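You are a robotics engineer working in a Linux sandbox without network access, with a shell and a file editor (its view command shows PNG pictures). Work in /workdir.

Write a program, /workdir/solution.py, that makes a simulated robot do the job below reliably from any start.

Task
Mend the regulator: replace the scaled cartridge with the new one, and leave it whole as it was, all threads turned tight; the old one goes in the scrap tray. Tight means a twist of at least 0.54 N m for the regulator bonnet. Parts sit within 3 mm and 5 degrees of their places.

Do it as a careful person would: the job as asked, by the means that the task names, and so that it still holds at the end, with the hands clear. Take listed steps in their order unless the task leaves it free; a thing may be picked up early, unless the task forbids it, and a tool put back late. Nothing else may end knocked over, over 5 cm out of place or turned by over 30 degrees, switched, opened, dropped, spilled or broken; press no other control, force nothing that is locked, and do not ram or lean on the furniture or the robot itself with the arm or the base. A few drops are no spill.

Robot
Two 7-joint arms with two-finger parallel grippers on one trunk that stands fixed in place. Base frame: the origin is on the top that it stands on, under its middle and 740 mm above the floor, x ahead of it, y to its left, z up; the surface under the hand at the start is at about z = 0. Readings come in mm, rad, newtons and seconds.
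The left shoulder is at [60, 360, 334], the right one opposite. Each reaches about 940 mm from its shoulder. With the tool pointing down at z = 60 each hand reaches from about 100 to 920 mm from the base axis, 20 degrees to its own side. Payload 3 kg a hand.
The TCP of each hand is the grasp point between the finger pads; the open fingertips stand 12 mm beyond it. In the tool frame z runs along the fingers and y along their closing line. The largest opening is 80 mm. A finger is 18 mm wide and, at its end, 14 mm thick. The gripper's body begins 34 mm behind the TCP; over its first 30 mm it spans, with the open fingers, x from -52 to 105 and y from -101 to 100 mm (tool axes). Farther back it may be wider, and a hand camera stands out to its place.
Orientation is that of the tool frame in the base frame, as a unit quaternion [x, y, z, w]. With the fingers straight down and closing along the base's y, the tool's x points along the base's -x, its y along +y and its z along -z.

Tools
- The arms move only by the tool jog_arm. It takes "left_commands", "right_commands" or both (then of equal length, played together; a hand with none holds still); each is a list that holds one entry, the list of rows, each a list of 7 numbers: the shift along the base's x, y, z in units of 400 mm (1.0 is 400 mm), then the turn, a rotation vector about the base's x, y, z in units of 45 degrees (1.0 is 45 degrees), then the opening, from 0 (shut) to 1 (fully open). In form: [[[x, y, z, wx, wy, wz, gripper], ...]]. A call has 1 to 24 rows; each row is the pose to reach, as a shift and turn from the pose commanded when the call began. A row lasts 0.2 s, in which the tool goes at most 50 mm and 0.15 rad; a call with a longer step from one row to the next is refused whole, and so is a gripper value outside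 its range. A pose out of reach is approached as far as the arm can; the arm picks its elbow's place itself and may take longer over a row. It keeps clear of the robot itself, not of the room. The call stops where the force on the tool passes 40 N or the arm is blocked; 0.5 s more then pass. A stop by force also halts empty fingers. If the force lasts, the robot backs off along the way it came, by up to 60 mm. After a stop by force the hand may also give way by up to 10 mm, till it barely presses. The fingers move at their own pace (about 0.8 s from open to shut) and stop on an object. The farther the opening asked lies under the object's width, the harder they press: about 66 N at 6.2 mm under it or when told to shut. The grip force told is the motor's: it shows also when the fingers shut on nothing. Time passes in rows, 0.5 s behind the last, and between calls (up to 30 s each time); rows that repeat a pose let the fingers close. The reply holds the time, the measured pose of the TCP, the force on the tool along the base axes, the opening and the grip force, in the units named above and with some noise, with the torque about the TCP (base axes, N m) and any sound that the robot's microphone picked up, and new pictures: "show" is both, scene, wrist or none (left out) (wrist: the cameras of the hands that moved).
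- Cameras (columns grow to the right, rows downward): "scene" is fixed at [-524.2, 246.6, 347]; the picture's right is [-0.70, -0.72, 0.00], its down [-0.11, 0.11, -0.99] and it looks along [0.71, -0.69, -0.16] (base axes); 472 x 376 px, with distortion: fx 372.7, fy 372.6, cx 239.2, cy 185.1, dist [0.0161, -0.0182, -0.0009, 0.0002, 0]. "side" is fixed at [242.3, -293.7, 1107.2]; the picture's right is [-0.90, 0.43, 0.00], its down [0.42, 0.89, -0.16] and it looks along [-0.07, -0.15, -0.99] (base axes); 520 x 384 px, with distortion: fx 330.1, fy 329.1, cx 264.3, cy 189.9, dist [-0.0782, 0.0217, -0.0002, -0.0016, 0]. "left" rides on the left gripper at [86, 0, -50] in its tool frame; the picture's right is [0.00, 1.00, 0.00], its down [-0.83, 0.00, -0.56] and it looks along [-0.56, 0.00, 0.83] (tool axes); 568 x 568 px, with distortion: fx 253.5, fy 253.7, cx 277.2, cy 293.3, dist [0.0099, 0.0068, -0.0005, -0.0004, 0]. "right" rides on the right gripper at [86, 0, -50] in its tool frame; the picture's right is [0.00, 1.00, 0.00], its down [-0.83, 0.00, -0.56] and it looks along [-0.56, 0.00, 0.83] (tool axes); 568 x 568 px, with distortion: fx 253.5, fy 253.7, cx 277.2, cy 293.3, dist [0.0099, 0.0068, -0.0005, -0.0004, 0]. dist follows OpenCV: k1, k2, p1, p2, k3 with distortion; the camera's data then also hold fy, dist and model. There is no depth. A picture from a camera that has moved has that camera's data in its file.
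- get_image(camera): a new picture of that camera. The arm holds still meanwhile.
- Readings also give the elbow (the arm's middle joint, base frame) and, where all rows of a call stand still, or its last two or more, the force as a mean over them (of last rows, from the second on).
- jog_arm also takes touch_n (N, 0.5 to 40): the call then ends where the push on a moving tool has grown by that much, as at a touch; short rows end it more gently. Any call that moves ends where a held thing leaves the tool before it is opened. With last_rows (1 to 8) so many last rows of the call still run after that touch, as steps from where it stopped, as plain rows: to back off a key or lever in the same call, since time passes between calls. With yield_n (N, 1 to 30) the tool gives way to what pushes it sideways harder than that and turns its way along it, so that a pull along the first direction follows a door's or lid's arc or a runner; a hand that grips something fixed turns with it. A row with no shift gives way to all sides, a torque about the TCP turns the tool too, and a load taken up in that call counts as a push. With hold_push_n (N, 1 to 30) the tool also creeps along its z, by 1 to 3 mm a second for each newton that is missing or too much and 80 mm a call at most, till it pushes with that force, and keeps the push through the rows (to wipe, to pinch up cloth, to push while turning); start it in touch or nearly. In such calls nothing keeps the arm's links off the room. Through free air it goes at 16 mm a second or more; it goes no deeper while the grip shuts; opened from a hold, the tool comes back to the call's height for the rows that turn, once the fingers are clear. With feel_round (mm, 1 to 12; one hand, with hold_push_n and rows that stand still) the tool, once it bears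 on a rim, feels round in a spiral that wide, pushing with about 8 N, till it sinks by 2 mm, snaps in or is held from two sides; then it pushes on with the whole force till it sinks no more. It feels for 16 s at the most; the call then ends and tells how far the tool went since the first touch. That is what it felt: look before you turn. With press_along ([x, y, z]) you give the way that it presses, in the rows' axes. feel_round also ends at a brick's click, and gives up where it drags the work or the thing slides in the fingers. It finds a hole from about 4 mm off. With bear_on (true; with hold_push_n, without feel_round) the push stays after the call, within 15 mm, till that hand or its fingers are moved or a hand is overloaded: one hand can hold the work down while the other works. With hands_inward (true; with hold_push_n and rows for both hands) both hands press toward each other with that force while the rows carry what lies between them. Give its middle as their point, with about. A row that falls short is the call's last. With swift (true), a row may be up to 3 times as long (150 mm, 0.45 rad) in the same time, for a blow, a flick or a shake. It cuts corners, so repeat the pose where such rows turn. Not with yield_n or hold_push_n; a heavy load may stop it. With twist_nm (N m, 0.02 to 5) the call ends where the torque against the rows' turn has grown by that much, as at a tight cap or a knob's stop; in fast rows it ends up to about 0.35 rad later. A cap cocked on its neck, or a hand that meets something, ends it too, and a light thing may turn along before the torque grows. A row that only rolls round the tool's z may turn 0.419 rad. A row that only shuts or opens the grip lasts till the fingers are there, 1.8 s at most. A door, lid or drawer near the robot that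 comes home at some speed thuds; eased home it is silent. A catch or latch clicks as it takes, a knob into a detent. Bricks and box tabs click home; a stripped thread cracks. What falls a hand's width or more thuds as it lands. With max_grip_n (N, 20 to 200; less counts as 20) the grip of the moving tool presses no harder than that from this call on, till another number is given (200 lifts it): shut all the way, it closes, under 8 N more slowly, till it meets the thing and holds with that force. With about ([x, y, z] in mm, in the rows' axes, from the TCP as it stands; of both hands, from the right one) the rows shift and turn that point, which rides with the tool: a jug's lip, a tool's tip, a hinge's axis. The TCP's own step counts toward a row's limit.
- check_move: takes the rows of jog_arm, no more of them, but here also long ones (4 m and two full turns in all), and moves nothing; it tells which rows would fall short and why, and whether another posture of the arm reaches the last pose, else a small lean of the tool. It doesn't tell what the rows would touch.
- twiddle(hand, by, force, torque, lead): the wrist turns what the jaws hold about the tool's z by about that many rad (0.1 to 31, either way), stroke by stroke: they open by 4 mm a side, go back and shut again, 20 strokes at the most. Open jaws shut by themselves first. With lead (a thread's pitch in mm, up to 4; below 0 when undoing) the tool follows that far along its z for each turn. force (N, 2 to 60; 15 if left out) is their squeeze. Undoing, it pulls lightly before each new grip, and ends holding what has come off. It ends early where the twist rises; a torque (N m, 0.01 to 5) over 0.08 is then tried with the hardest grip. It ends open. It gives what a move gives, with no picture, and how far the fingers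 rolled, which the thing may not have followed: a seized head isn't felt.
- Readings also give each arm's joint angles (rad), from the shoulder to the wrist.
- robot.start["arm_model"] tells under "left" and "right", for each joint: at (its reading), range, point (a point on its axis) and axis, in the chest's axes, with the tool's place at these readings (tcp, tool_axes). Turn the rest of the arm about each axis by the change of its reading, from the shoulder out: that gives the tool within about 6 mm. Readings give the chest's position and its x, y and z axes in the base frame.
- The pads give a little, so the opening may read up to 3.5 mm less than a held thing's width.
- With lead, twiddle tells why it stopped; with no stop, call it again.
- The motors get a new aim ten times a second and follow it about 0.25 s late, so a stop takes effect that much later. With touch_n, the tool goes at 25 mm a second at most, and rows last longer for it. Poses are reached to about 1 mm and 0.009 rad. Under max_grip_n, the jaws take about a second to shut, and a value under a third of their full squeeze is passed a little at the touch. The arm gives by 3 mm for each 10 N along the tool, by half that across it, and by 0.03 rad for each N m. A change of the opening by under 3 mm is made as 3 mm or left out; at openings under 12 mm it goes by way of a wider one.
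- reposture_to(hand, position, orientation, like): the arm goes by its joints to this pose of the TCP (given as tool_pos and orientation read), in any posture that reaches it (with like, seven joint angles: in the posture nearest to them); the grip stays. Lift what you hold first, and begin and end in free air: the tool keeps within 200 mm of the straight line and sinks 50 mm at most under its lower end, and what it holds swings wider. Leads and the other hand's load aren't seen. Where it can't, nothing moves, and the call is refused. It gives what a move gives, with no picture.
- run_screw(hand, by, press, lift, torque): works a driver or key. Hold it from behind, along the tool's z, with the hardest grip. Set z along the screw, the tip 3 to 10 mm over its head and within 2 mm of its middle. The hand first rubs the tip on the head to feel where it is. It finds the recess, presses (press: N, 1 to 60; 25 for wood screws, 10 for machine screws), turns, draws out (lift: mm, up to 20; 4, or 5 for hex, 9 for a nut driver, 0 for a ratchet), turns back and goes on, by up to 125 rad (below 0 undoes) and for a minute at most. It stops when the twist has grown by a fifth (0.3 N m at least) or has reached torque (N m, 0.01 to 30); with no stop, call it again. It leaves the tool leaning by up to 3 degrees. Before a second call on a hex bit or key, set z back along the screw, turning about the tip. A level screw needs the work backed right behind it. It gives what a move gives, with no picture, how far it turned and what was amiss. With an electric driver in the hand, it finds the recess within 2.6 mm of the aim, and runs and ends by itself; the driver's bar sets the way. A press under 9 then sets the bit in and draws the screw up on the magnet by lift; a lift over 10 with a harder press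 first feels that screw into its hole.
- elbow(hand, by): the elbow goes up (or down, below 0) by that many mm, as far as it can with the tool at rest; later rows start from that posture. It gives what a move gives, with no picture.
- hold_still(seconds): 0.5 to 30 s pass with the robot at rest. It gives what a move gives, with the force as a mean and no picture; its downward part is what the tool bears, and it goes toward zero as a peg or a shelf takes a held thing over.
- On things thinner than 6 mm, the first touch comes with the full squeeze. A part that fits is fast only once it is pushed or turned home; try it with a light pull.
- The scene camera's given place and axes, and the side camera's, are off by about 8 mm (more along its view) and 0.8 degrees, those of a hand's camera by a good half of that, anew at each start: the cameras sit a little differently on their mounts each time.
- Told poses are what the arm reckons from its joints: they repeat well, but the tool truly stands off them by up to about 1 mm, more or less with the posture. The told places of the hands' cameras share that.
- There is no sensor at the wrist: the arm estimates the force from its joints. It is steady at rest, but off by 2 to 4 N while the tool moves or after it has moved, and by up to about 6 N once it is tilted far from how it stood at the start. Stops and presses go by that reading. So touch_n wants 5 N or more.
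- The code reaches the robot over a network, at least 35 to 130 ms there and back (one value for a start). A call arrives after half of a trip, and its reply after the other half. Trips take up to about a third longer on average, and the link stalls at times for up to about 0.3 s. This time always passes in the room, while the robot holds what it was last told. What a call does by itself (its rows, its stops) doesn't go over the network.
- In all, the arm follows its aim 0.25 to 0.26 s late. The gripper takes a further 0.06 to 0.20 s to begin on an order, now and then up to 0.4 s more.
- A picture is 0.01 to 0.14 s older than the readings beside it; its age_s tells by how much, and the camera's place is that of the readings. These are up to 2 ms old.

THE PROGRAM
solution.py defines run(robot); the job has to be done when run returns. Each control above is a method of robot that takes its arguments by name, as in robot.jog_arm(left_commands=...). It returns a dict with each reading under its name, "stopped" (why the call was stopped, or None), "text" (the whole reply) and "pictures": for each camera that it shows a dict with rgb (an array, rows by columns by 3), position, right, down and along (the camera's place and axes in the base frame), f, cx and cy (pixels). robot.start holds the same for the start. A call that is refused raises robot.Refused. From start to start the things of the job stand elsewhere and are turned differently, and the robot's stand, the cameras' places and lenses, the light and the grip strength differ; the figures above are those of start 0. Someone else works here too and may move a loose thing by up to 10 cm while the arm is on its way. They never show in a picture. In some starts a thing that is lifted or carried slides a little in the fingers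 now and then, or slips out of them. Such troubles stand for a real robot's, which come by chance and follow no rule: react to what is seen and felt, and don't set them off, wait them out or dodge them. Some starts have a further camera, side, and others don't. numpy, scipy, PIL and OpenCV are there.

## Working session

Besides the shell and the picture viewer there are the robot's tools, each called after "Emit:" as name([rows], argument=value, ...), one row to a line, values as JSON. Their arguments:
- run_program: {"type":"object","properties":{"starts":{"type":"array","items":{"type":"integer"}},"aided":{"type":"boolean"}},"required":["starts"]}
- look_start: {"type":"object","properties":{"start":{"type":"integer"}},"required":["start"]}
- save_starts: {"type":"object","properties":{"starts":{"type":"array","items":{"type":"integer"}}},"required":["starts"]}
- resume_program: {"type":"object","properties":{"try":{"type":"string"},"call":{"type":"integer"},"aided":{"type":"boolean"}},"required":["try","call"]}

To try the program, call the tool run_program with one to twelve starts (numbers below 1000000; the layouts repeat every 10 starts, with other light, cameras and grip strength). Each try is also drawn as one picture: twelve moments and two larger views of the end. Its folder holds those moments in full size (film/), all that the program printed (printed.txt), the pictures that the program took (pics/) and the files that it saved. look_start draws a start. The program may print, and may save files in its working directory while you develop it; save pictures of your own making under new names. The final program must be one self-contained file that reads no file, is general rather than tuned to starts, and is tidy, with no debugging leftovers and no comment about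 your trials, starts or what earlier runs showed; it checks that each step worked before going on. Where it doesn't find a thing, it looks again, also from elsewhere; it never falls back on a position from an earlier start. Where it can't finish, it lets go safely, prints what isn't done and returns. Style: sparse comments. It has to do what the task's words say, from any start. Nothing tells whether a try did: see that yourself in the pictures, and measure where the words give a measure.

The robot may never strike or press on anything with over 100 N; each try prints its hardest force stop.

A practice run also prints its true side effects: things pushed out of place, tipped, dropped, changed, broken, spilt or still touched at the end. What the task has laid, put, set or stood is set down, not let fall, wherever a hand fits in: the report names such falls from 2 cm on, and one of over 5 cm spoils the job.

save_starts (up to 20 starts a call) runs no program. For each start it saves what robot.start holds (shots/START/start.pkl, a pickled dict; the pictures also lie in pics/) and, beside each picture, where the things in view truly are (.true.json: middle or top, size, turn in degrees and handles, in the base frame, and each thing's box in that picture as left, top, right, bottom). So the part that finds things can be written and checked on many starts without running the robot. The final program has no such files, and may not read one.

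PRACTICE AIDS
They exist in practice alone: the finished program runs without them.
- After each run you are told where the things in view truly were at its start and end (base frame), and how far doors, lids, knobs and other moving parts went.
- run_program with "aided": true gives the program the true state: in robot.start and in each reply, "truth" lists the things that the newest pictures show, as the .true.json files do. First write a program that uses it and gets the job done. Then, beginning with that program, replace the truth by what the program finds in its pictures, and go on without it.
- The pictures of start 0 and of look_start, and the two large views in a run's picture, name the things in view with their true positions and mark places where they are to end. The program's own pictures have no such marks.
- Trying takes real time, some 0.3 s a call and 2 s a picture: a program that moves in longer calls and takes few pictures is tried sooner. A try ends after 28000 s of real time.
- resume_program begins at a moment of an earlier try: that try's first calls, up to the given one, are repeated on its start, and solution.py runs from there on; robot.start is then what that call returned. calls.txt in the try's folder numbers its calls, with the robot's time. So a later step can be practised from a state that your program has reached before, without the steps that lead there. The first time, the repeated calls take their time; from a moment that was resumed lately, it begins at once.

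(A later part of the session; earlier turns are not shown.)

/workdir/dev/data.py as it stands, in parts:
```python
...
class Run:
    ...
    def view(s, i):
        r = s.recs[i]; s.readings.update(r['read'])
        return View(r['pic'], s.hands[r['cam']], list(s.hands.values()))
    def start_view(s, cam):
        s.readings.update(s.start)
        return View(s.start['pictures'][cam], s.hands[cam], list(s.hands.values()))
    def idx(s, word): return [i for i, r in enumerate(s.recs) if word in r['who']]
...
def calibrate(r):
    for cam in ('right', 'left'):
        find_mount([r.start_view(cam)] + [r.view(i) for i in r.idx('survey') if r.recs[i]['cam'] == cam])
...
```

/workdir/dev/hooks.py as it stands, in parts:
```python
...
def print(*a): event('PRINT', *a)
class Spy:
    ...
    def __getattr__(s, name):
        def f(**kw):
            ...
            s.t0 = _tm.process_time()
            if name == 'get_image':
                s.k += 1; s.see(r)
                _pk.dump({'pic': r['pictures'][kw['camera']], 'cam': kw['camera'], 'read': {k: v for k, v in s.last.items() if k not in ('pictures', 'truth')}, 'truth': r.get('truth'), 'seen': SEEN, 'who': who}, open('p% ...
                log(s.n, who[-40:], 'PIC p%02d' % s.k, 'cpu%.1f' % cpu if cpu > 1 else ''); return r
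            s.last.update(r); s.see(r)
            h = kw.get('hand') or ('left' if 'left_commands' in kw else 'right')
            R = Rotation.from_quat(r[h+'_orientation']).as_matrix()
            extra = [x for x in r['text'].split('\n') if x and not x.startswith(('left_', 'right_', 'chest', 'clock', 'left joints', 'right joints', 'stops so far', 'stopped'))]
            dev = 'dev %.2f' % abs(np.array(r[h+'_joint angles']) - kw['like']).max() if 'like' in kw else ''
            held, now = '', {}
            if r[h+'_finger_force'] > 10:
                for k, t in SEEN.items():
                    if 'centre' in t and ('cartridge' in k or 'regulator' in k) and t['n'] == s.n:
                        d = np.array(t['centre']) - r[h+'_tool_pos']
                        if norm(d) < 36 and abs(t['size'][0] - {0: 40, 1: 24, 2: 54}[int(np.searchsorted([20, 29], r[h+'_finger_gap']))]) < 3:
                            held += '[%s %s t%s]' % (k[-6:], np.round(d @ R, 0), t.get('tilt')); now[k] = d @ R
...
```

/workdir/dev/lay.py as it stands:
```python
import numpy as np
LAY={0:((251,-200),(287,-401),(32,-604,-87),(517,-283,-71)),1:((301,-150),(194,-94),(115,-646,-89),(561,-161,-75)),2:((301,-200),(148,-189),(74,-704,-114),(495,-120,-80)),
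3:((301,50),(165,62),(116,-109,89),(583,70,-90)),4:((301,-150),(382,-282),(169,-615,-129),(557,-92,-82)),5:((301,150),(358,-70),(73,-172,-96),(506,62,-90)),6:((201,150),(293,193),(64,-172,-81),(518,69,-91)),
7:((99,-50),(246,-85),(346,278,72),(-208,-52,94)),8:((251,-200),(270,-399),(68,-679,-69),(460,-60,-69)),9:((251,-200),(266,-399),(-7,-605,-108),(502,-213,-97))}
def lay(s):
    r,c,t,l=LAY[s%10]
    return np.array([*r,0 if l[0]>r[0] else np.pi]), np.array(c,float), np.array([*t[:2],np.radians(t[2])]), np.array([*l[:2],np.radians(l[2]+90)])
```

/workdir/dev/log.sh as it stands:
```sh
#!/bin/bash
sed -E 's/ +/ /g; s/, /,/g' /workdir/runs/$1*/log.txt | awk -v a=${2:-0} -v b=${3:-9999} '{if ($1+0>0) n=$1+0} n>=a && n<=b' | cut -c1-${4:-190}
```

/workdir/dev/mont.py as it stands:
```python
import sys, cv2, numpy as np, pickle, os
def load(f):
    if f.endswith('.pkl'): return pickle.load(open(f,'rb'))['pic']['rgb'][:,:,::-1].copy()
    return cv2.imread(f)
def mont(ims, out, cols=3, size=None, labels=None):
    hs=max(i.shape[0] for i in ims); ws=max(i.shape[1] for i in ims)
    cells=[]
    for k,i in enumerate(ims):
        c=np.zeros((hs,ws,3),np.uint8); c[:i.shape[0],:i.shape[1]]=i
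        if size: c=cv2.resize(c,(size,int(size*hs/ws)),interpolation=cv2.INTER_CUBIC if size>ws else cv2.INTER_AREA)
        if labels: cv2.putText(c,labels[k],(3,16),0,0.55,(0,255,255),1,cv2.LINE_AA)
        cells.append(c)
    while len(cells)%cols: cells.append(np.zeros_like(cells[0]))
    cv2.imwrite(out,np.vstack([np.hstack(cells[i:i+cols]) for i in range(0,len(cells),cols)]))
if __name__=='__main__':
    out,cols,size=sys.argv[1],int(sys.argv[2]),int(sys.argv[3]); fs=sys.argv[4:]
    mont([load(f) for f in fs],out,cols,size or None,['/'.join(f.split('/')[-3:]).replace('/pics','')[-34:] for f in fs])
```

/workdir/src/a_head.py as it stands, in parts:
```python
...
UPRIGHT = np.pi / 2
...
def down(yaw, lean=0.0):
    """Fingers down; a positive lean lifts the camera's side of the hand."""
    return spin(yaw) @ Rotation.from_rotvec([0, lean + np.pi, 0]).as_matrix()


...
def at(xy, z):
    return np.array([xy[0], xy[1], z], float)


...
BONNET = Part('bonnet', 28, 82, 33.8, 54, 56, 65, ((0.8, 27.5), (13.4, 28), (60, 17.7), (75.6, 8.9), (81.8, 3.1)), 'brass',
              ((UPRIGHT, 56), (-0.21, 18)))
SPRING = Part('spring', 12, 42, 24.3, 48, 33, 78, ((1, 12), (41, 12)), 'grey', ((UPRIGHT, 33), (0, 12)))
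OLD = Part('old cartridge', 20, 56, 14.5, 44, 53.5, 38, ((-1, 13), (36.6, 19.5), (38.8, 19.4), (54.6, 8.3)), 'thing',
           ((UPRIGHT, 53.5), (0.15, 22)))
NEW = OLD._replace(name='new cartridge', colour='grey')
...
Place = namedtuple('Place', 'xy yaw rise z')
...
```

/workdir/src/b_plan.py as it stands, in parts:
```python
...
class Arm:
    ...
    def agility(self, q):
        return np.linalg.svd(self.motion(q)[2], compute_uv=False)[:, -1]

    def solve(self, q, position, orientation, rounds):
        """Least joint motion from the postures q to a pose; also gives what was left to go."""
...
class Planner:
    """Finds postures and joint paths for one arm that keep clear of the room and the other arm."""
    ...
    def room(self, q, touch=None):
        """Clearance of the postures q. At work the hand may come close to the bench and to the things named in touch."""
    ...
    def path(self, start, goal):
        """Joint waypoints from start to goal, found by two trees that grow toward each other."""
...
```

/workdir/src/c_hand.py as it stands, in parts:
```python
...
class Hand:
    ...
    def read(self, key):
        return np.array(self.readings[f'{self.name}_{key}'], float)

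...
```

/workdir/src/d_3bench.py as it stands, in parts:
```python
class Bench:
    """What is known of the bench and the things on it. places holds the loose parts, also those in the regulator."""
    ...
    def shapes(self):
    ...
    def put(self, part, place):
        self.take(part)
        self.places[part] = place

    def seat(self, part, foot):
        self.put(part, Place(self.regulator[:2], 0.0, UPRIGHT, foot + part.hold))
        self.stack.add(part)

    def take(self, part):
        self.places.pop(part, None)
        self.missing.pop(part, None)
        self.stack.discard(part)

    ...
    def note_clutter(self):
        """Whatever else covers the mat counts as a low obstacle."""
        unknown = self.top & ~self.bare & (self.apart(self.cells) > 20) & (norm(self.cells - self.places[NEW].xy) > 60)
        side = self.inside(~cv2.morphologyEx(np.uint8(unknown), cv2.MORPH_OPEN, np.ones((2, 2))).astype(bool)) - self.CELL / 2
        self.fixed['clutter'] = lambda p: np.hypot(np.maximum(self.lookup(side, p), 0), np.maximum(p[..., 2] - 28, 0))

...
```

```bash
cd /workdir; dev/log.sh 012_start42 108 160 180 | grep -v 'regrip' | head -80; echo; dev/log.sh 012_start41 84 100 180
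```

```text
108 fit>fetch>pick>approach l t238 cpu1.1 [270.6,687.6,439.5] y-92.8 F [0.5,0.7,-1.5] T 0.07 g 44.4 
109 fetch>pick>approach>visit>retire>travel r t241 [136.0,-724.9,284.6] y-3.9 F [-0.9,-0.3,-0.4] T -0.07 g 43.5 dev 0.01 
110 fetch>pick>approach>visit>retire>travel r t243 [206.4,-721.2,360.1] y74.2 F [-0.6,0.1,-0.9] T -0.13 g 43.5 dev 0.01 
111 fetch>pick>approach>visit>retire>travel r t246 [270.9,-688.1,440.2] y152.3 F [-1.0,-0.8,-1.4] T -0.05 g 43.5 dev 0.01 
112 fit>fetch>pick>approach>visit>travel l t247 [540.1,320.5,392.1] y-120.0 F [-1.1,0.6,-0.8] T -0.05 g 44.4 dev 0.01 
113 fit>fetch>pick>approach>visit>travel l t249 [292.2,-147.8,265.9] y-152.7 F [0.5,0.5,-0.8] T 0.04 g 44.4 dev 0.07 
114 fit>fetch>pick>approach>visit>travel l t250 [145.7,-191.7,215.2] y-156.6 F [0.5,0.9,-0.9] T 0.06 g 44.4 dev 0.02 
115 fit>fetch>pick>approach PIC p10 
 # find_part new cartridge 0.84 [ 146. -190. 0. 1.57] true [148.0,-189.0,28.0] 0 -4.0
 # trace [ 147.38 -189.65 0. ] 0.92
116 fetch>pick>approach>descend>go l t253 [147.6,-189.5,94.0] y-156.6 F [0.0,0.6,-0.4] T 0.12 g 44.4 
117 fit>fetch>pick>approach PIC p11 
 # find_part new cartridge 0.70 [ 148.38 -189.65 0. 1.57] true [148.0,-189.0,28.0] 0 -4.0
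 # trace [ 147.78 -189.53 0. ] 0.86
118 fetch>pick>approach>descend>go l t254 [147.5,-189.6,76.2] y-156.5 F [-0.4,-0.9,-0.7] T 0.02 g 44.4 
119 fit>fetch>pick>approach>feel l t256 [147.9,-190.0,53.6] y-156.6 F [0.3,0.6,-0.6] T 0.11 g 44.4 
120 fit>fetch>pick>grip l t258 [147.9,-190.0,53.6] y-156.6 F [0.4,0.5,-0.4] T 0.11 g 14.4 [tridge [ 0. -1. 26.] t0] 
121 fit>fetch>pick>rise>go l t259 [147.7,-190.0,215.7] y-156.6 F [0.6,-1.1,-0.6] T -0.05 g 14.4 [tridge [ 1. -1. 26.] t0] 
122 fit>visit>travel l t260 [301.0,-199.9,215.2] y-126.2 F [0.1,-0.2,-1.0] T 0.06 g 14.4 dev 0.03 [tridge [ 1. -0. 25.] t0] 
123 fit>descend>go l t262 [300.8,-200.4,138.1] y-126.4 F [0.4,-0.1,-0.4] T 0.02 g 14.4 [tridge [ 0. -0. 25.] t0] 
124 fit>go l t263 [300.8,-200.4,138.3] y-126.4 F [0.4,-0.1,-0.5] T 0.02 g 14.4 [tridge [ 0. -0. 25.] t0] 
125 fit>feel l t265 [300.8,-200.6,123.7] y-126.4 F [-0.1,-0.6,-1.2] T 0.12 g 14.4 [tridge [ 1. -0. 26.] t0] STOP
126 fit>feel l t266 [300.8,-200.5,123.8] y-126.4 F [0.2,-1.4,-9.3] T 0.11 g 14.4 [tridge [ 1. -0. 26.] t0] 
127 fit>feel l t268 [300.8,-200.7,123.8] y-126.4 F [-0.7,0.0,-2.0] T 0.11 g 14.4 [tridge [ 1. -0. 26.] t0] STOP
128 fit l t270 [300.4,-199.7,127.1] y-126.4 F [-0.3,0.4,-1.6] T 0.07 g 14.4 [tridge [ 1. 0. 25.] t0] 
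129 fit>go l t271 [302.8,-199.0,127.0] y-126.4 F [-0.1,0.7,-1.3] T 0.03 g 14.4 [tridge [ 0. 0. 26.] t0] 
130 fit>feel l t272 [301.9,-199.8,124.3] y-126.4 F [-0.1,1.4,-0.1] T 0.03 g 14.4 [tridge [ 1. -0. 25.] t0] STOP
131 fit>feel l t273 [303.0,-198.8,126.8] y-126.4 F [0.4,-0.2,-0.5] T 0.02 g 14.4 [tridge [ 1. -0. 26.] t0] 
132 fit>feel l t274 [302.1,-199.6,124.6] y-126.4 F [0.6,-0.7,-0.9] T 0.01 g 14.4 [tridge [ 0. -0. 26.] t0] STOP
133 fit l t275 [302.8,-199.1,128.2] y-126.4 F [0.7,-0.4,-1.0] T -0.03 g 14.4 [tridge [ 1. -0. 25.] t0] 
134 fit>go l t276 [302.3,-198.1,128.1] y-126.4 F [0.3,-0.3,-1.0] T -0.06 g 14.4 [tridge [-0. -0. 25.] t0] 
135 fit>feel l t278 [301.8,-199.2,124.2] y-126.4 F [-0.5,0.4,-0.7] T -0.06 g 14.4 [tridge [ 0. 0. 25.] t0] STOP
136 fit>feel l t279 [301.8,-199.0,124.3] y-126.4 F [-0.5,-3.4,-7.3] T -0.03 g 14.4 [tridge [ 0. 0. 25.] t1] 
137 fit>feel l t280 [301.8,-199.0,124.4] y-126.4 F [-0.5,-0.1,-1.0] T -0.02 g 14.4 [tridge [ 1. -0. 25.] t0] STOP
138 fit l t281 [302.5,-197.9,128.2] y-126.4 F [-0.7,-1.3,-1.6] T -0.06 g 14.4 [tridge [ 0. 0. 25.] t0] 
139 fit>go l t282 [301.1,-198.1,128.3] y-126.4 F [-0.2,-0.6,-1.0] T -0.03 g 14.4 [tridge [ 0. -0. 25.] t0] 
140 fit>feel l t284 [301.0,-198.8,124.2] y-126.4 F [-0.5,0.1,-0.7] T 0.04 g 14.4 [tridge [-0. 0. 25.] t0] STOP
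141 fit>feel l t285 [300.2,-197.6,127.4] y-126.4 F [-0.7,0.7,-2.1] T -0.07 g 14.4 [tridge [ 1. 0. 25.] t0] 
142 fit>feel l t286 [300.9,-198.8,124.2] y-126.4 F [-1.0,-0.1,-0.1] T 0.12 g 14.4 [tridge [-0. 0. 25.] t0] STOP
143 fit l t287 [300.8,-198.0,128.3] y-126.4 F [-0.4,0.7,-1.8] T 0.04 g 14.4 [tridge [ 0. 0. 25.] t0] 
144 fit>go l t288 [299.1,-199.5,127.9] y-126.5 F [-0.6,0.6,-1.2] T -0.01 g 14.4 [tridge [ 0. -0. 26.] t0] 
145 fit>feel l t290 [299.9,-199.6,124.2] y-126.4 F [-0.8,0.0,-0.3] T 0.07 g 14.4 [tridge [ 0. -0. 25.] t0] STOP
146 fit>feel l t290 [299.8,-199.3,124.3] y-126.4 F [1.3,-4.0,-5.5] T -0.01 g 14.4 [tridge [ 0. -0. 25.] t0] 
147 fit>feel l t292 [299.9,-199.5,124.3] y-126.4 F [-0.6,-0.7,-0.5] T -0.02 g 14.4 [tridge [ 0. -0. 25.] t0] STOP
148 fit l t293 [299.1,-198.8,128.2] y-126.4 F [0.5,0.4,-1.7] T -0.17 g 14.4 [tridge [ 1. -0. 25.] t0] 
149 fit>go l t294 [299.2,-200.5,127.7] y-126.5 F [-0.9,0.9,-1.7] T -0.06 g 14.4 [tridge [ 1. 0. 26.] t0] 
150 fit>feel l t296 [299.9,-200.6,124.2] y-126.5 F [0.4,0.1,-0.2] T -0.02 g 14.4 [tridge [ 1. -0. 25.] t0] STOP
151 fit>feel l t297 [299.8,-200.6,124.2] y-126.4 F [2.9,0.8,-5.2] T -0.02 g 14.4 [tridge [ 1. -0. 25.] t0] 
152 fit>feel l t298 [299.8,-200.6,124.2] y-126.4 F [0.8,0.3,-0.5] T -0.01 g 14.4 [tridge [ 1. -0. 25.] t0] STOP
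153 fit l t299 [299.2,-201.3,128.6] y-126.5 F [-0.4,0.3,-2.3] T 0.04 g 14.4 [tridge [ 0. -0. 26.] t0] 
154 fit>go l t300 [300.9,-201.8,128.9] y-126.5 F [-0.2,0.2,-2.9] T 0.02 g 14.4 [tridge [ 1. -0. 26.] t0] 
155 fit>feel l t302 [301.5,-201.6,124.3] y-126.4 F [0.0,1.2,-0.9] T 0.05 g 14.4 [tridge [ 0. -1. 25.] t0] STOP
156 fit>feel l t302 [301.4,-201.4,124.4] y-126.5 F [0.9,-1.1,-9.3] T 0.05 g 14.4 [tridge [ 0. -0. 25.] t0] 
157 fit>feel l t304 [301.5,-201.6,124.2] y-126.5 F [-1.4,0.0,0.1] T 0.02 g 14.4 [tridge [ 0. -1. 25.] t0] STOP
158 fit l t305 [301.5,-201.5,128.2] y-126.5 F [0.4,0.6,-1.7] T -0.02 g 14.4 [tridge [ 1. 0. 25.] t0] 
159 fit>go l t306 [304.3,-200.1,128.0] y-126.5 F [-0.4,-0.2,-2.2] T -0.01 g 14.4 [tridge [ 0. -0. 25.] t1] 
160 fit>feel l t307 [303.2,-200.7,125.5] y-126.4 F [-0.7,0.4,-0.7] T 0.07 g 14.4 [tridge [-0. -0. 26.] t1] STOP

84 recover>rise>go l t184 [239.8,72.1,214.7] y75.5 F [0.6,2.8,-0.1] T -0.03 g 25.0 [spring [ 0. -0. 12.] t0] 
 # station l [240. 72. 33.] yaw 1.31 lean 0.00 sweep 0.0 room 32
85 recover>park>visit>travel l t186 [239.8,72.1,214.6] y74.8 F [0.2,2.7,-1.1] T -0.01 g 25.0 dev 0.02 [spring [ 0. -0. 12.] t0] 
86 recover>park PIC p09 
!! 86 TROUBLE the way down is not clear
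87 recover>rise>go r t187 [332.3,-455.7,439.7] y-179.9 F [0.1,-0.5,1.0] T -0.1 g 80.0 
88 recover>rise>go l t188 [239.8,72.1,214.6] y74.9 F [0.1,2.7,-1.1] T -0.01 g 25.0 [spring [ 0. -0. 12.] t0] 
 # station l [240. 72. 33.] yaw 1.31 lean 0.00 sweep 0.0 room 32
89 recover>park>visit>travel l t189 [239.8,72.1,214.5] y75.5 F [0.0,3.5,-0.3] T -0.03 g 25.0 dev 0.04 [spring [ 0. -0. 11.] t0] 
90 recover>park PIC p10 
!! 90 TROUBLE the way down is not clear
91 recover>rise>go r t190 [332.3,-455.7,439.7] y-179.9 F [0.2,-0.5,0.9] T -0.09 g 80.0 
92 recover>rise>go l t192 [239.8,72.1,214.5] y75.5 F [0.0,3.4,-0.3] T -0.04 g 25.0 [spring [ 0. -0. 11.] t0] 
 # station l [240. 72. 33.] yaw 1.31 lean 0.00 sweep 0.0 room 32
93 recover>park>visit>travel l t193 [239.9,72.2,215.2] y74.8 F [0.3,2.8,-0.6] T -0.08 g 25.0 dev 0.02 [spring [ 0. -0. 12.] t0] 
94 recover>park PIC p11 
!! 94 TROUBLE the way down is not clear
95 recover>rise>go r t194 [332.3,-455.7,439.7] y-179.9 F [0.1,-0.5,1.0] T -0.1 g 80.0 
96 recover>rise>go l t195 [239.8,72.2,214.8] y74.9 F [0.5,2.9,-0.7] T -0.08 g 25.0 [spring [ 0. -0. 12.] t0] 
 # station l [240. 72. 33.] yaw 1.30 lean 0.00 sweep 0.0 room 32
97 recover>park>visit>travel l t197 [239.8,72.2,214.8] y74.9 F [0.5,2.9,-0.7] T -0.07 g 25.0 dev 0.02 [spring [ 0. -0. 12.] t0] 
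98 recover>park PIC p12 
!! 98 TROUBLE the way down is not clear
99 recover>rise>go r t198 [332.3,-455.7,439.7] y-179.9 F [0.0,-0.5,0.9] T -0.1 g 80.0 
100 recover>rise>go l t199 [239.8,72.2,214.8] y74.9 F [0.5,2.9,-0.6] T -0.07 g 25.0 [spring [ 0. -0. 12.] t0] 
 # station l [240. 72. 33.] yaw 1.30 lean 0.00 sweep 0.0 room 32
```

```bash
cd /workdir; sed -i "s/'stops so far', 'stopped'/'stops so far', 'stopped', 'head pan'/" dev/hooks.py; for s in 43 46 49 25 47 22 45 48; do echo "== $s"; grep -E '^!!' runs/012_start$s/log.txt | grep -v -E 'head pan|does not go in' | cut -c1-140 | uniq -f2 | head -22; done
```

```text
== 43
!! 238 recover>rise>go SLID new cartridge [ 0.93  0.19 26.  ] [ 0.48  0.42 31.1 ] t 0
!! 488 recover>park>visit>travel SLID new cartridge [ 0.9   0.54 25.79] [ 0.91  0.02 29.  ] t 0
!! 631 fit>visit>travel SLID new cartridge [ 0.68  0.98 25.49] [ 0.66  0.53 28.21] t 0
!! 753 fit>fetch>pick>rise>go SLID new cartridge [ 0.17 -0.02 25.5 ] [ 0.59  0.8  30.8 ] t 0
!! 878 fit>visit>travel SLID new cartridge [ 1.35  0.62 25.2 ] [ 1.35  0.1  30.32] t 1
!! 998 fit>fetch>pick>rise>go SLID new cartridge [ 0.86  0.61 24.9 ] [ 1.21  0.24 27.5 ] t 0
!! 999 MOVED bonnet spanner [451.0, -310.0, 22.0] [ 451. -305.   22.] 2
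!! 999 fit>visit>travel stopped (right hand): the held thing left the tool; the commanded pose is now the measured one
!! 999 TROUBLE the new cartridge slipped out of the fingers
!! 1000 MOVED new cartridge [479.0, -509.0, 21.0] [ 369. -514.   18.] 80
!! 1001 MOVED new cartridge [369.0, -514.0, 18.0] [ 327. -467.   18.] 80
!! 1002 MOVED new cartridge [327.0, -467.0, 18.0] [ 323. -455.   18.] 80
!! 1013 TROUBLE the new cartridge has been moved
!! 1026 TROUBLE the right hand did not reach its aim
!! PRINT Stopped, as the right hand did not reach its aim. Not done: fit the new cartridge; fit the spring; screw the bonnet on tight; move 
!! END t1380 calls 1046 cpu 49
== 46
!! 355 MOVED new cartridge [305.0, 264.0, 28.0] [311. 336.  28.] 0
!! 356 TROUBLE the new cartridge has been moved
!! 369 fit>visit>travel SLID new cartridge [ 0.11 -0.81 25.32] [-0.27  0.25 28.  ] t 0
!! 370 fit>descend>go SLID new cartridge [-0.27  0.25 28.  ] [-0.2   0.47 31.7 ] t 0
!! 483 TROUBLE the new cartridge has been moved
!! 485 TROUBLE the new cartridge is out of clear reach
!! PRINT Stopped, as the new cartridge is out of clear reach. Not done: fit the new cartridge; fit the spring; screw the bonnet on tight; mo
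!! END t739 calls 499 cpu 65
== 49
!! 84 ng_out>park>set_down>feel stopped in row 12 (left hand): the force on the tool passed its limit at 40 N (the readings are from after t
!! 112 tch>pick>approach>visit>travel REFUSED it found no way there; nothing moved
!! 127 fit>visit>travel REFUSED it found no way there; nothing moved
!! 359 recover>park>visit>travel SLID new cartridge [-4.13  0.73 26.48] [-5.91  0.51 29.33] t 18
!! 378 fit>visit>travel stopped (right hand): the held thing left the tool; the commanded pose is now the measured one
!! 378 fit>visit>travel ['heard: thud, thud']
!! 378 TROUBLE the new cartridge slipped out of the fingers
!! 379 MOVED new cartridge [590.0, -636.0, 25.0] [ 560. -604.   18.] 80
!! 389 TROUBLE the new cartridge has been moved
!! END t1073 calls 799 cpu 54
== 25
!! 69 et_off>park>set_down>feel stopped in row 12 (right hand): the force on the tool passed its limit at 40 N (the readings are from after 
!! 79 e_spring_out>pick>rise>go stopped in row 3 (right hand): the held thing left the tool; the commanded pose is now the measured one
!! 79 e_spring_out>pick>rise>go ['heard: thud']
!! 79 TROUBLE the spring slipped out of the fingers
!! 100 ap_old>fetch>pick>rise>go SLID scaled cartridge [ 0.14 -0.13 26.7 ] [-0.54 -0.77 30.4 ] t 0
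!! 106 p_old>set_down>descend>go SLID scaled cartridge [-0.26 -0.73 30.6 ] [-0.65 -0.58 35.  ] t 0
!! 878 >park>set_down>descend>go SLID new cartridge [ 0.56  0.33 25.6 ] [ 0.37 -0.02 29.3 ] t 3
!! 893 fit>fetch>pick>rise>go stopped in row 6 (right hand): the held thing left the tool; the commanded pose is now the measured one
!! 893 fit>fetch>pick>rise>go ['heard: thud']
!! 893 TROUBLE the new cartridge slipped out of the fingers
!! 894 MOVED new cartridge [97.0, 109.0, 27.0] [41. 92. 18.] 80
!! 1023 TROUBLE no free place for the new cartridge
!! 1053 let_go>feel SLID new cartridge [16.47 -0.16 24.82] [19.92  0.45 22.44] t 81
!! PRINT Stopped, as no free place for the new cartridge. Not done: fit the new cartridge; fit the spring; screw the bonnet on tight; move t
!! END t1395 calls 1057 cpu 56
== 47
!! 375 MOVED new cartridge [384.0, -40.0, 28.0] [319. -49.  28.] 0
!! 376 TROUBLE the new cartridge has been moved
!! 923 fit>feel stopped in row 5 (right hand): the force on the tool passed its limit at 40 N (the readings are from after the stop); the co
!! 1158 fit>feel stopped in row 4 (right hand): the force on the tool passed its limit at 40 N (the readings are from after the stop); the c
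!! END t1916 calls 1459 cpu 77
== 22
!! 474 TROUBLE the way down is not clear
!! PRINT Stopped, as the way down is not clear. Not done: fit the new cartridge; fit the spring; screw the bonnet on tight; move the hands c
!! END t1696 calls 1249 cpu 52
== 45
!! END t2144 calls 1589 cpu 50
== 48
!! 66 TROUBLE the way down is not clear
!! PRINT Stopped, as the way down is not clear. Not done: take the bonnet off; take the spring out; put the old cartridge in the scrap tray;
!! END t196 calls 112 cpu 22
```

```bash
cd /workdir; cat >> dev/data.py <<'E'
def rebuild(r):
    """Bench as the survey gave it."""
    calibrate(r); H=list(r.hands.values()); b=Bench(H)
    b.read([r.start_view(c) for c in ('right','left')]+[r.view(i) for i in r.idx('survey')])
    for p in (OLD,SPRING,BONNET): b.seat(p,p.seat)
    b.put(NEW,Place(r.new,0,UPRIGHT,53.5)); b.note_clutter(); return b
E
python3 - <<'E'
import sys; sys.path.insert(0,'dev')
from data import *
r=Run('/workdir/runs/012_start41'); b=rebuild(r); b.take(SPRING); b.take(BONNET)
v=r.view(8); h=v.hand; o=r.hands['right']
pl=Planner(h.arm,b.shapes,(o.arm,o.q),True)
q=h.q
for z in np.linspace(215,47,5):
    a,miss=h.arm.solve(q,at(h.pos,z),down(1.31),4); print(z,miss,pl.room(a,[]),h.arm.agility(a),abs(a-q).max(),a); q=a
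    balls=h.arm.balls(a)
    print({k:round((s(balls)-h.arm.radius)[0][h.arm.link>1].min()) for k,s in b.shapes.items()})
E
```

```text
215.0 [0.] [56.13] [0.45] 0.004977907528889158 [[ 1.95 -0.79 -1.04  2.81 -0.82  0.99 -3.36]]
{'stand': 161, 'clutter': 285, 'new cartridge': 178, 'regulator': 118, 'walls': 372, 'tray': 604, 'leaflet': 166}
173.0 [0.] [49.34] [0.38] 0.16159827507392988 [[ 2.02 -0.67 -1.17  2.84 -0.89  0.82 -3.34]]
{'stand': 138, 'clutter': 261, 'new cartridge': 154, 'regulator': 87, 'walls': 366, 'tray': 588, 'leaflet': 148}
131.0 [0.] [39.36] [0.28] 0.19288026570631023 [[ 2.15 -0.51 -1.36  2.85 -0.93  0.63 -3.32]]
{'stand': 111, 'clutter': 233, 'new cartridge': 128, 'regulator': 66, 'walls': 364, 'tray': 576, 'leaflet': 129}
89.0 [0.01] [33.47] [0.16] 0.36837927985517904 [[ 2.5  -0.33 -1.73  2.84 -0.93  0.41 -3.31]]
{'stand': 94, 'clutter': 209, 'new cartridge': 95, 'regulator': 61, 'walls': 367, 'tray': 566, 'leaflet': 110}
47.0 [42.33] [0.] [0.18] 0.4766001134741209 [[ 2.86 -0.4  -2.2   2.77 -1.21  0.35 -3.1 ]]
{'stand': 110, 'clutter': 209, 'new cartridge': 83, 'regulator': 26, 'walls': 324, 'tray': 573, 'leaflet': 71}
```

```bash
cd /workdir; dev/log.sh 012_start46 474 486 170 | head -40; echo; dev/log.sh 012_start43 999 1032 190 | grep -v head | grep -v 'room -inf' | head -90
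```

```text
474 recover>park>set_down>descend>go r t687 [304.0,264.0,66.9] y166.8 F [0.1,1.4,2.3] T 0.02 g 14.2 [tridge [-2. -1. 33.] t2] 
475 recover>park>set_down>feel r t689 [303.8,264.4,61.7] y166.8 F [0.6,1.6,2.0] T 0.05 g 14.2 [tridge [-2. -0. 34.] t2] STOP
476 recover>park>set_down>feel r t690 [303.6,264.5,63.7] y166.8 F [0.9,1.4,0.1] T 0.08 g 14.2 [tridge [-2. -0. 33.] t2] 
477 recover>park>set_down>feel r t692 [303.8,264.6,61.6] y166.8 F [1.1,0.8,2.4] T -0.03 g 14.2 [tridge [-2. -1. 34.] t2] STOP
478 recover>park>set_down r t694 [304.0,263.8,61.9] y166.8 F [0.8,0.6,1.5] T -0.02 g 44.2 
479 recover>park>rise>go r t695 [304.0,263.8,215.2] y166.8 F [0.0,2.0,-0.3] T 0.03 g 44.2 
480 recover>rise>go l t696 [270.7,688.1,439.6] y-152.9 F [-0.4,2.4,-0.5] T -0.03 g 43.6 
 # station r [304.12 264.52 53.5 ] yaw 2.92 lean 0.00 sweep 0.0 room 40
 # station r [201.37 149.52 91.5 ] yaw 2.05 lean 0.00 sweep 0.0 room 70
481 fit>fetch>pick>approach r t698 cpu1.0 [304.0,263.9,215.0] y166.8 F [0.0,1.9,-0.4] T 0.03 g 44.2 
482 fit>fetch>pick>approach>visit>travel r t699 [303.8,264.3,214.9] y166.8 F [0.4,2.0,-0.2] T 0.06 g 44.2 dev 0.00 
483 fit>fetch>pick>approach PIC p21 
 # find_part new cartridge 0.24 [232.12 211.52 0. 1.57] true [301.0,265.0,28.0] 0 43.0
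 # trace [229.64 211.07 0. ] 0.22
!! 483 TROUBLE the new cartridge has been moved
484 recover>rise>go r t700 [304.0,264.2,215.1] y166.8 F [0.4,2.1,-0.2] T 0.08 g 44.2 
485 recover>rise>go l t701 [270.8,688.1,439.6] y-152.9 F [-0.4,2.4,-0.5] T -0.03 g 43.6 
 # station r [229.64 211.07 53.5 ] yaw -3.15 lean 0.00 sweep 0.0 room -10
 # station l [229.64 211.07 53.5 ] yaw -1.07 lean 0.00 sweep 0.0 room -14337
 # station r [229.64 211.07 55.35] yaw -3.12 lean 0.25 sweep 0.0 room -11
 # station l [229.64 211.07 55.35] yaw -0.01 lean 0.25 sweep 0.0 room -10
 # station r [229.64 211.07 55.86] yaw -3.15 lean -0.35 sweep 0.0 room -10
 # station l [229.64 211.07 55.86] yaw 3.12 lean -0.35 sweep 0.0 room -11
 # station r [229.64 211.07 56.22] yaw -0.01 lean 0.45 sweep 0.0 room -10
 # station l [229.64 211.07 56.22] yaw -0.00 lean 0.45 sweep 0.0 room -10
!! 485 TROUBLE the new cartridge is out of clear reach
486 recover>rise>go r t706 cpu3.3 [304.0,264.2,215.1] y166.8 F [0.3,2.1,-0.2] T 0.08 g 44.2 

999 fit>visit>travel r t1317 [475.8,-311.1,221.2] y159.5 F [-1.0,-0.6,-0.4] T 0.01 g 0.0 dev 0.13 STOP
!! 999 TROUBLE the new cartridge slipped out of the fingers
!! 1000 MOVED new cartridge [479.0,-509.0,21.0] [ 369. -514. 18.] 80
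1000 recover>rise>go r t1318 [475.6,-312.3,221.3] y159.3 F [-0.7,-0.5,-0.2] T -0.05 g 0.0 
!! 1001 MOVED new cartridge [369.0,-514.0,18.0] [ 327. -467. 18.] 80
1001 recover>rise>go l t1319 [270.1,688.2,440.1] y-139.6 F [1.7,-0.4,-1.4] T -0.04 g 43.8 
 # station r [ 345.8 -311.1 400. ] yaw 0.00 lean 0.00 sweep 0.0 room 90
!! 1002 MOVED new cartridge [327.0,-467.0,18.0] [ 323. -455. 18.] 80
1002 fit>recall>find>visit>travel r t1321 [384.2,-378.1,139.6] y102.1 F [-0.4,-1.5,0.6] T -0.03 g 0.0 dev 0.05 
1003 fit>recall>find>visit>travel r t1323 [370.5,-401.9,239.2] y41.6 F [-0.1,-0.7,-0.4] T -0.05 g 0.0 dev 0.01 
1004 fit>recall>find>visit>travel r t1325 [345.6,-310.6,400.1] y-0.2 F [-0.5,-0.9,-1.2] T -0.17 g 0.0 dev 0.01 
1005 fit>recall>find PIC p33 
 # find_part new cartridge 0.60 [ 302.8 -461.1 3.47 0.15] true [323.0,-455.0,18.0] 80 -64.0
 # station r [ 301.56 -461.52 22.2 ] yaw 6.61 lean -0.30 sweep 0.0 room 4
 # station r [300.76 50.31 91.5 ] yaw -0.63 lean 1.12 sweep 0.0 room 47
 # station r [ 300.03 -462.04 22.44] yaw 3.47 lean 0.70 sweep 0.0 room 5
 # station r [300.76 50.31 91.5 ] yaw 2.30 lean -0.72 sweep 0.0 room 85
 # station r [ 300.53 -461.87 22.36] yaw 3.47 lean 0.50 sweep 0.0 room 16
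 # station r [300.76 50.31 91.5 ] yaw 2.35 lean -0.92 sweep 0.0 room 72
 # station r [ 302.8 -461.1 22. ] yaw 6.61 lean 0.00 sweep 0.0 room 4
 # station r [300.76 50.31 91.5 ] yaw 2.94 lean 1.42 sweep 0.0 room 14
 # station r [ 302.8 -461.1 22. ] yaw 3.47 lean 0.00 sweep 0.0 room 4
 # station r [300.76 50.31 91.5 ] yaw 2.25 lean -1.42 sweep 0.0 room -29
1006 fit>fetch>pick>approach r t1331 cpu4.9 [345.9,-310.8,399.8] y-0.1 F [-0.4,-0.8,-1.2] T -0.19 g 44.4 
1007 fit>fetch>pick>approach>visit>travel r t1333 [433.1,-303.7,491.0] y-3.8 F [-2.0,1.3,0.4] T -0.31 g 44.4 dev 0.02 
1008 fit>fetch>pick>approach>visit>travel r t1334 [471.5,-424.6,509.0] y-58.3 F [-3.8,0.8,0.9] T -0.1 g 44.4 dev 0.01 
1009 fit>fetch>pick>approach>visit>travel r t1336 [433.6,-519.5,363.5] y-149.6 F [-1.9,-0.3,0.9] T 0.07 g 44.4 dev 0.08 
1010 fit>fetch>pick>approach>visit>travel r t1337 [300.8,-462.1,215.1] y-161.2 F [-0.6,-0.8,1.7] T -0.12 g 44.4 dev 0.03 
1011 fit>fetch>pick>approach PIC p34 
 # find_part new cartridge 0.62 [ 300.8 -466.1 3.54 0.15] true [323.0,-455.0,18.0] 80 -64.0
 # trace [ 301.68 -465.54 3.55] 0.78
1012 fetch>pick>approach>descend>go r t1339 [299.4,-467.1,80.9] y-156.6 F [-2.5,0.8,0.8] T -0.01 g 44.4 
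1013 fit>fetch>pick>approach PIC p35 
 # find_part new cartridge 0.64 [ 297.68 -462.54 3.42 0.15] true [323.0,-455.0,18.0] 80 -64.0
 # trace [ 298.12 -463.12 3.45] 0.99
!! 1013 TROUBLE the new cartridge has been moved
1014 recover>rise>go r t1341 [298.5,-466.4,215.4] y-156.6 F [-0.7,-0.1,-0.9] T -0.14 g 44.4 
1015 recover>rise>go l t1342 [270.2,688.1,440.1] y-139.6 F [2.0,-0.5,0.0] T -0.1 g 43.8 
 # station r [ 296.87 -463.52 22.2 ] yaw 6.59 lean -0.30 sweep 0.0 room 4
 # station r [300.76 50.31 91.5 ] yaw -0.63 lean 1.12 sweep 0.0 room 47
 # station r [ 295.34 -464.02 22.44] yaw 3.45 lean 0.70 sweep 0.0 room 2
 # station r [ 295.83 -463.86 22.36] yaw 3.45 lean 0.50 sweep 0.0 room 13
 # station r [300.76 50.31 91.5 ] yaw 2.35 lean -0.92 sweep 0.0 room 72
 # station r [ 298.12 -463.12 22. ] yaw 6.59 lean 0.00 sweep 0.0 room 1
 # station r [ 298.12 -463.12 22. ] yaw 3.45 lean 0.00 sweep 0.0 room 1
1016 fit>fetch>pick>approach r t1346 cpu2.9 [298.7,-466.3,215.3] y-156.6 F [-0.5,-0.1,-0.9] T -0.14 g 44.4 
1017 fit>fetch>pick>approach>visit>travel r t1347 [295.8,-463.6,215.1] y-162.2 F [-2.2,-0.5,-1.0] T -0.07 g 44.4 dev 0.00 
1018 fit>fetch>pick>approach PIC p36 
 # find_part new cartridge 0.64 [ 300.12 -466.12 3.52 0.15] true [323.0,-455.0,18.0] 80 -64.0
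 # trace [ 300.91 -465.39 3.54] 0.79
1019 fetch>pick>approach>descend>go r t1348 [298.9,-466.3,80.5] y-157.5 F [-2.2,-0.1,0.6] T 0.01 g 44.4 
1020 fit>fetch>pick>approach PIC p37 
 # find_part new cartridge 0.65 [ 297.91 -462.39 3.47 0.15] true [323.0,-455.0,18.0] 80 -64.0
 # trace [ 298.16 -462.4 3.44] 0.94
1021 fetch>pick>approach>descend>go r t1350 [295.8,-463.3,62.2] y-162.6 F [-3.2,0.0,0.5] T -0.01 g 44.4 
1022 fit>fetch>pick>approach>feel r t1352 [295.6,-463.1,22.2] y-162.6 F [-2.4,-1.4,0.0] T 0.03 g 44.4 
1023 fit>fetch>pick>grip r t1354 [295.6,-463.1,22.2] y-162.6 F [-2.2,-1.4,0.2] T 0.02 g 14.3 [tridge [23. 0. 17.] t80] 
1024 fit>fetch>pick>rise>go r t1356 [296.2,-463.3,78.0] y-162.5 F [-0.7,-1.0,0.2] T 0.18 g 14.3 [tridge [24. 0. 17.] t80] 
1025 fit>fetch>pick>rise>go r t1357 [296.4,-463.3,80.4] y-162.5 F [-1.5,-1.1,0.0] T 0.11 g 14.3 [tridge [23. 0. 18.] t80] 
1026 fit>fetch>pick>rise>go r t1358 [297.2,-463.3,81.3] y-162.5 F [-1.5,-0.7,0.1] T 0.0 g 14.3 [tridge [23. 0. 18.] t80] 
!! 1026 TROUBLE the right hand did not reach its aim
1027 recover>rise>go r t1358 [297.3,-463.3,82.0] y-162.5 F [-1.8,-0.6,0.3] T -0.11 g 14.3 [tridge [23. 0. 17.] t80] 
1028 recover>rise>go r t1359 [298.3,-463.4,83.0] y-162.5 F [-1.7,-0.7,-0.1] T -0.08 g 14.3 [tridge [24. 0. 17.] t80] 
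1029 recover>rise>go r t1360 [299.3,-463.5,83.9] y-162.5 F [-1.6,-0.6,0.0] T -0.14 g 14.3 [tridge [24. 0. 17.] t80] 
!! 1029 TROUBLE the right hand did not reach its aim
1030 recover>rise>go r t1361 [299.1,-464.7,84.7] y-162.5 F [-1.9,-0.7,0.0] T 0.02 g 14.3 [tridge [24. 0. 17.] t80] 
1031 recover>rise>go r t1361 [300.0,-464.9,85.6] y-162.5 F [-1.9,-0.6,0.4] T 0.01 g 14.3 [tridge [24. -0. 17.] t80] 
1032 recover>rise>go r t1362 [301.1,-465.0,86.4] y-162.5 F [-2.2,-0.8,0.5] T 0.08 g 14.3 [tridge [23. 1. 18.] t80] 
!! 1032 TROUBLE the right hand did not reach its aim
```

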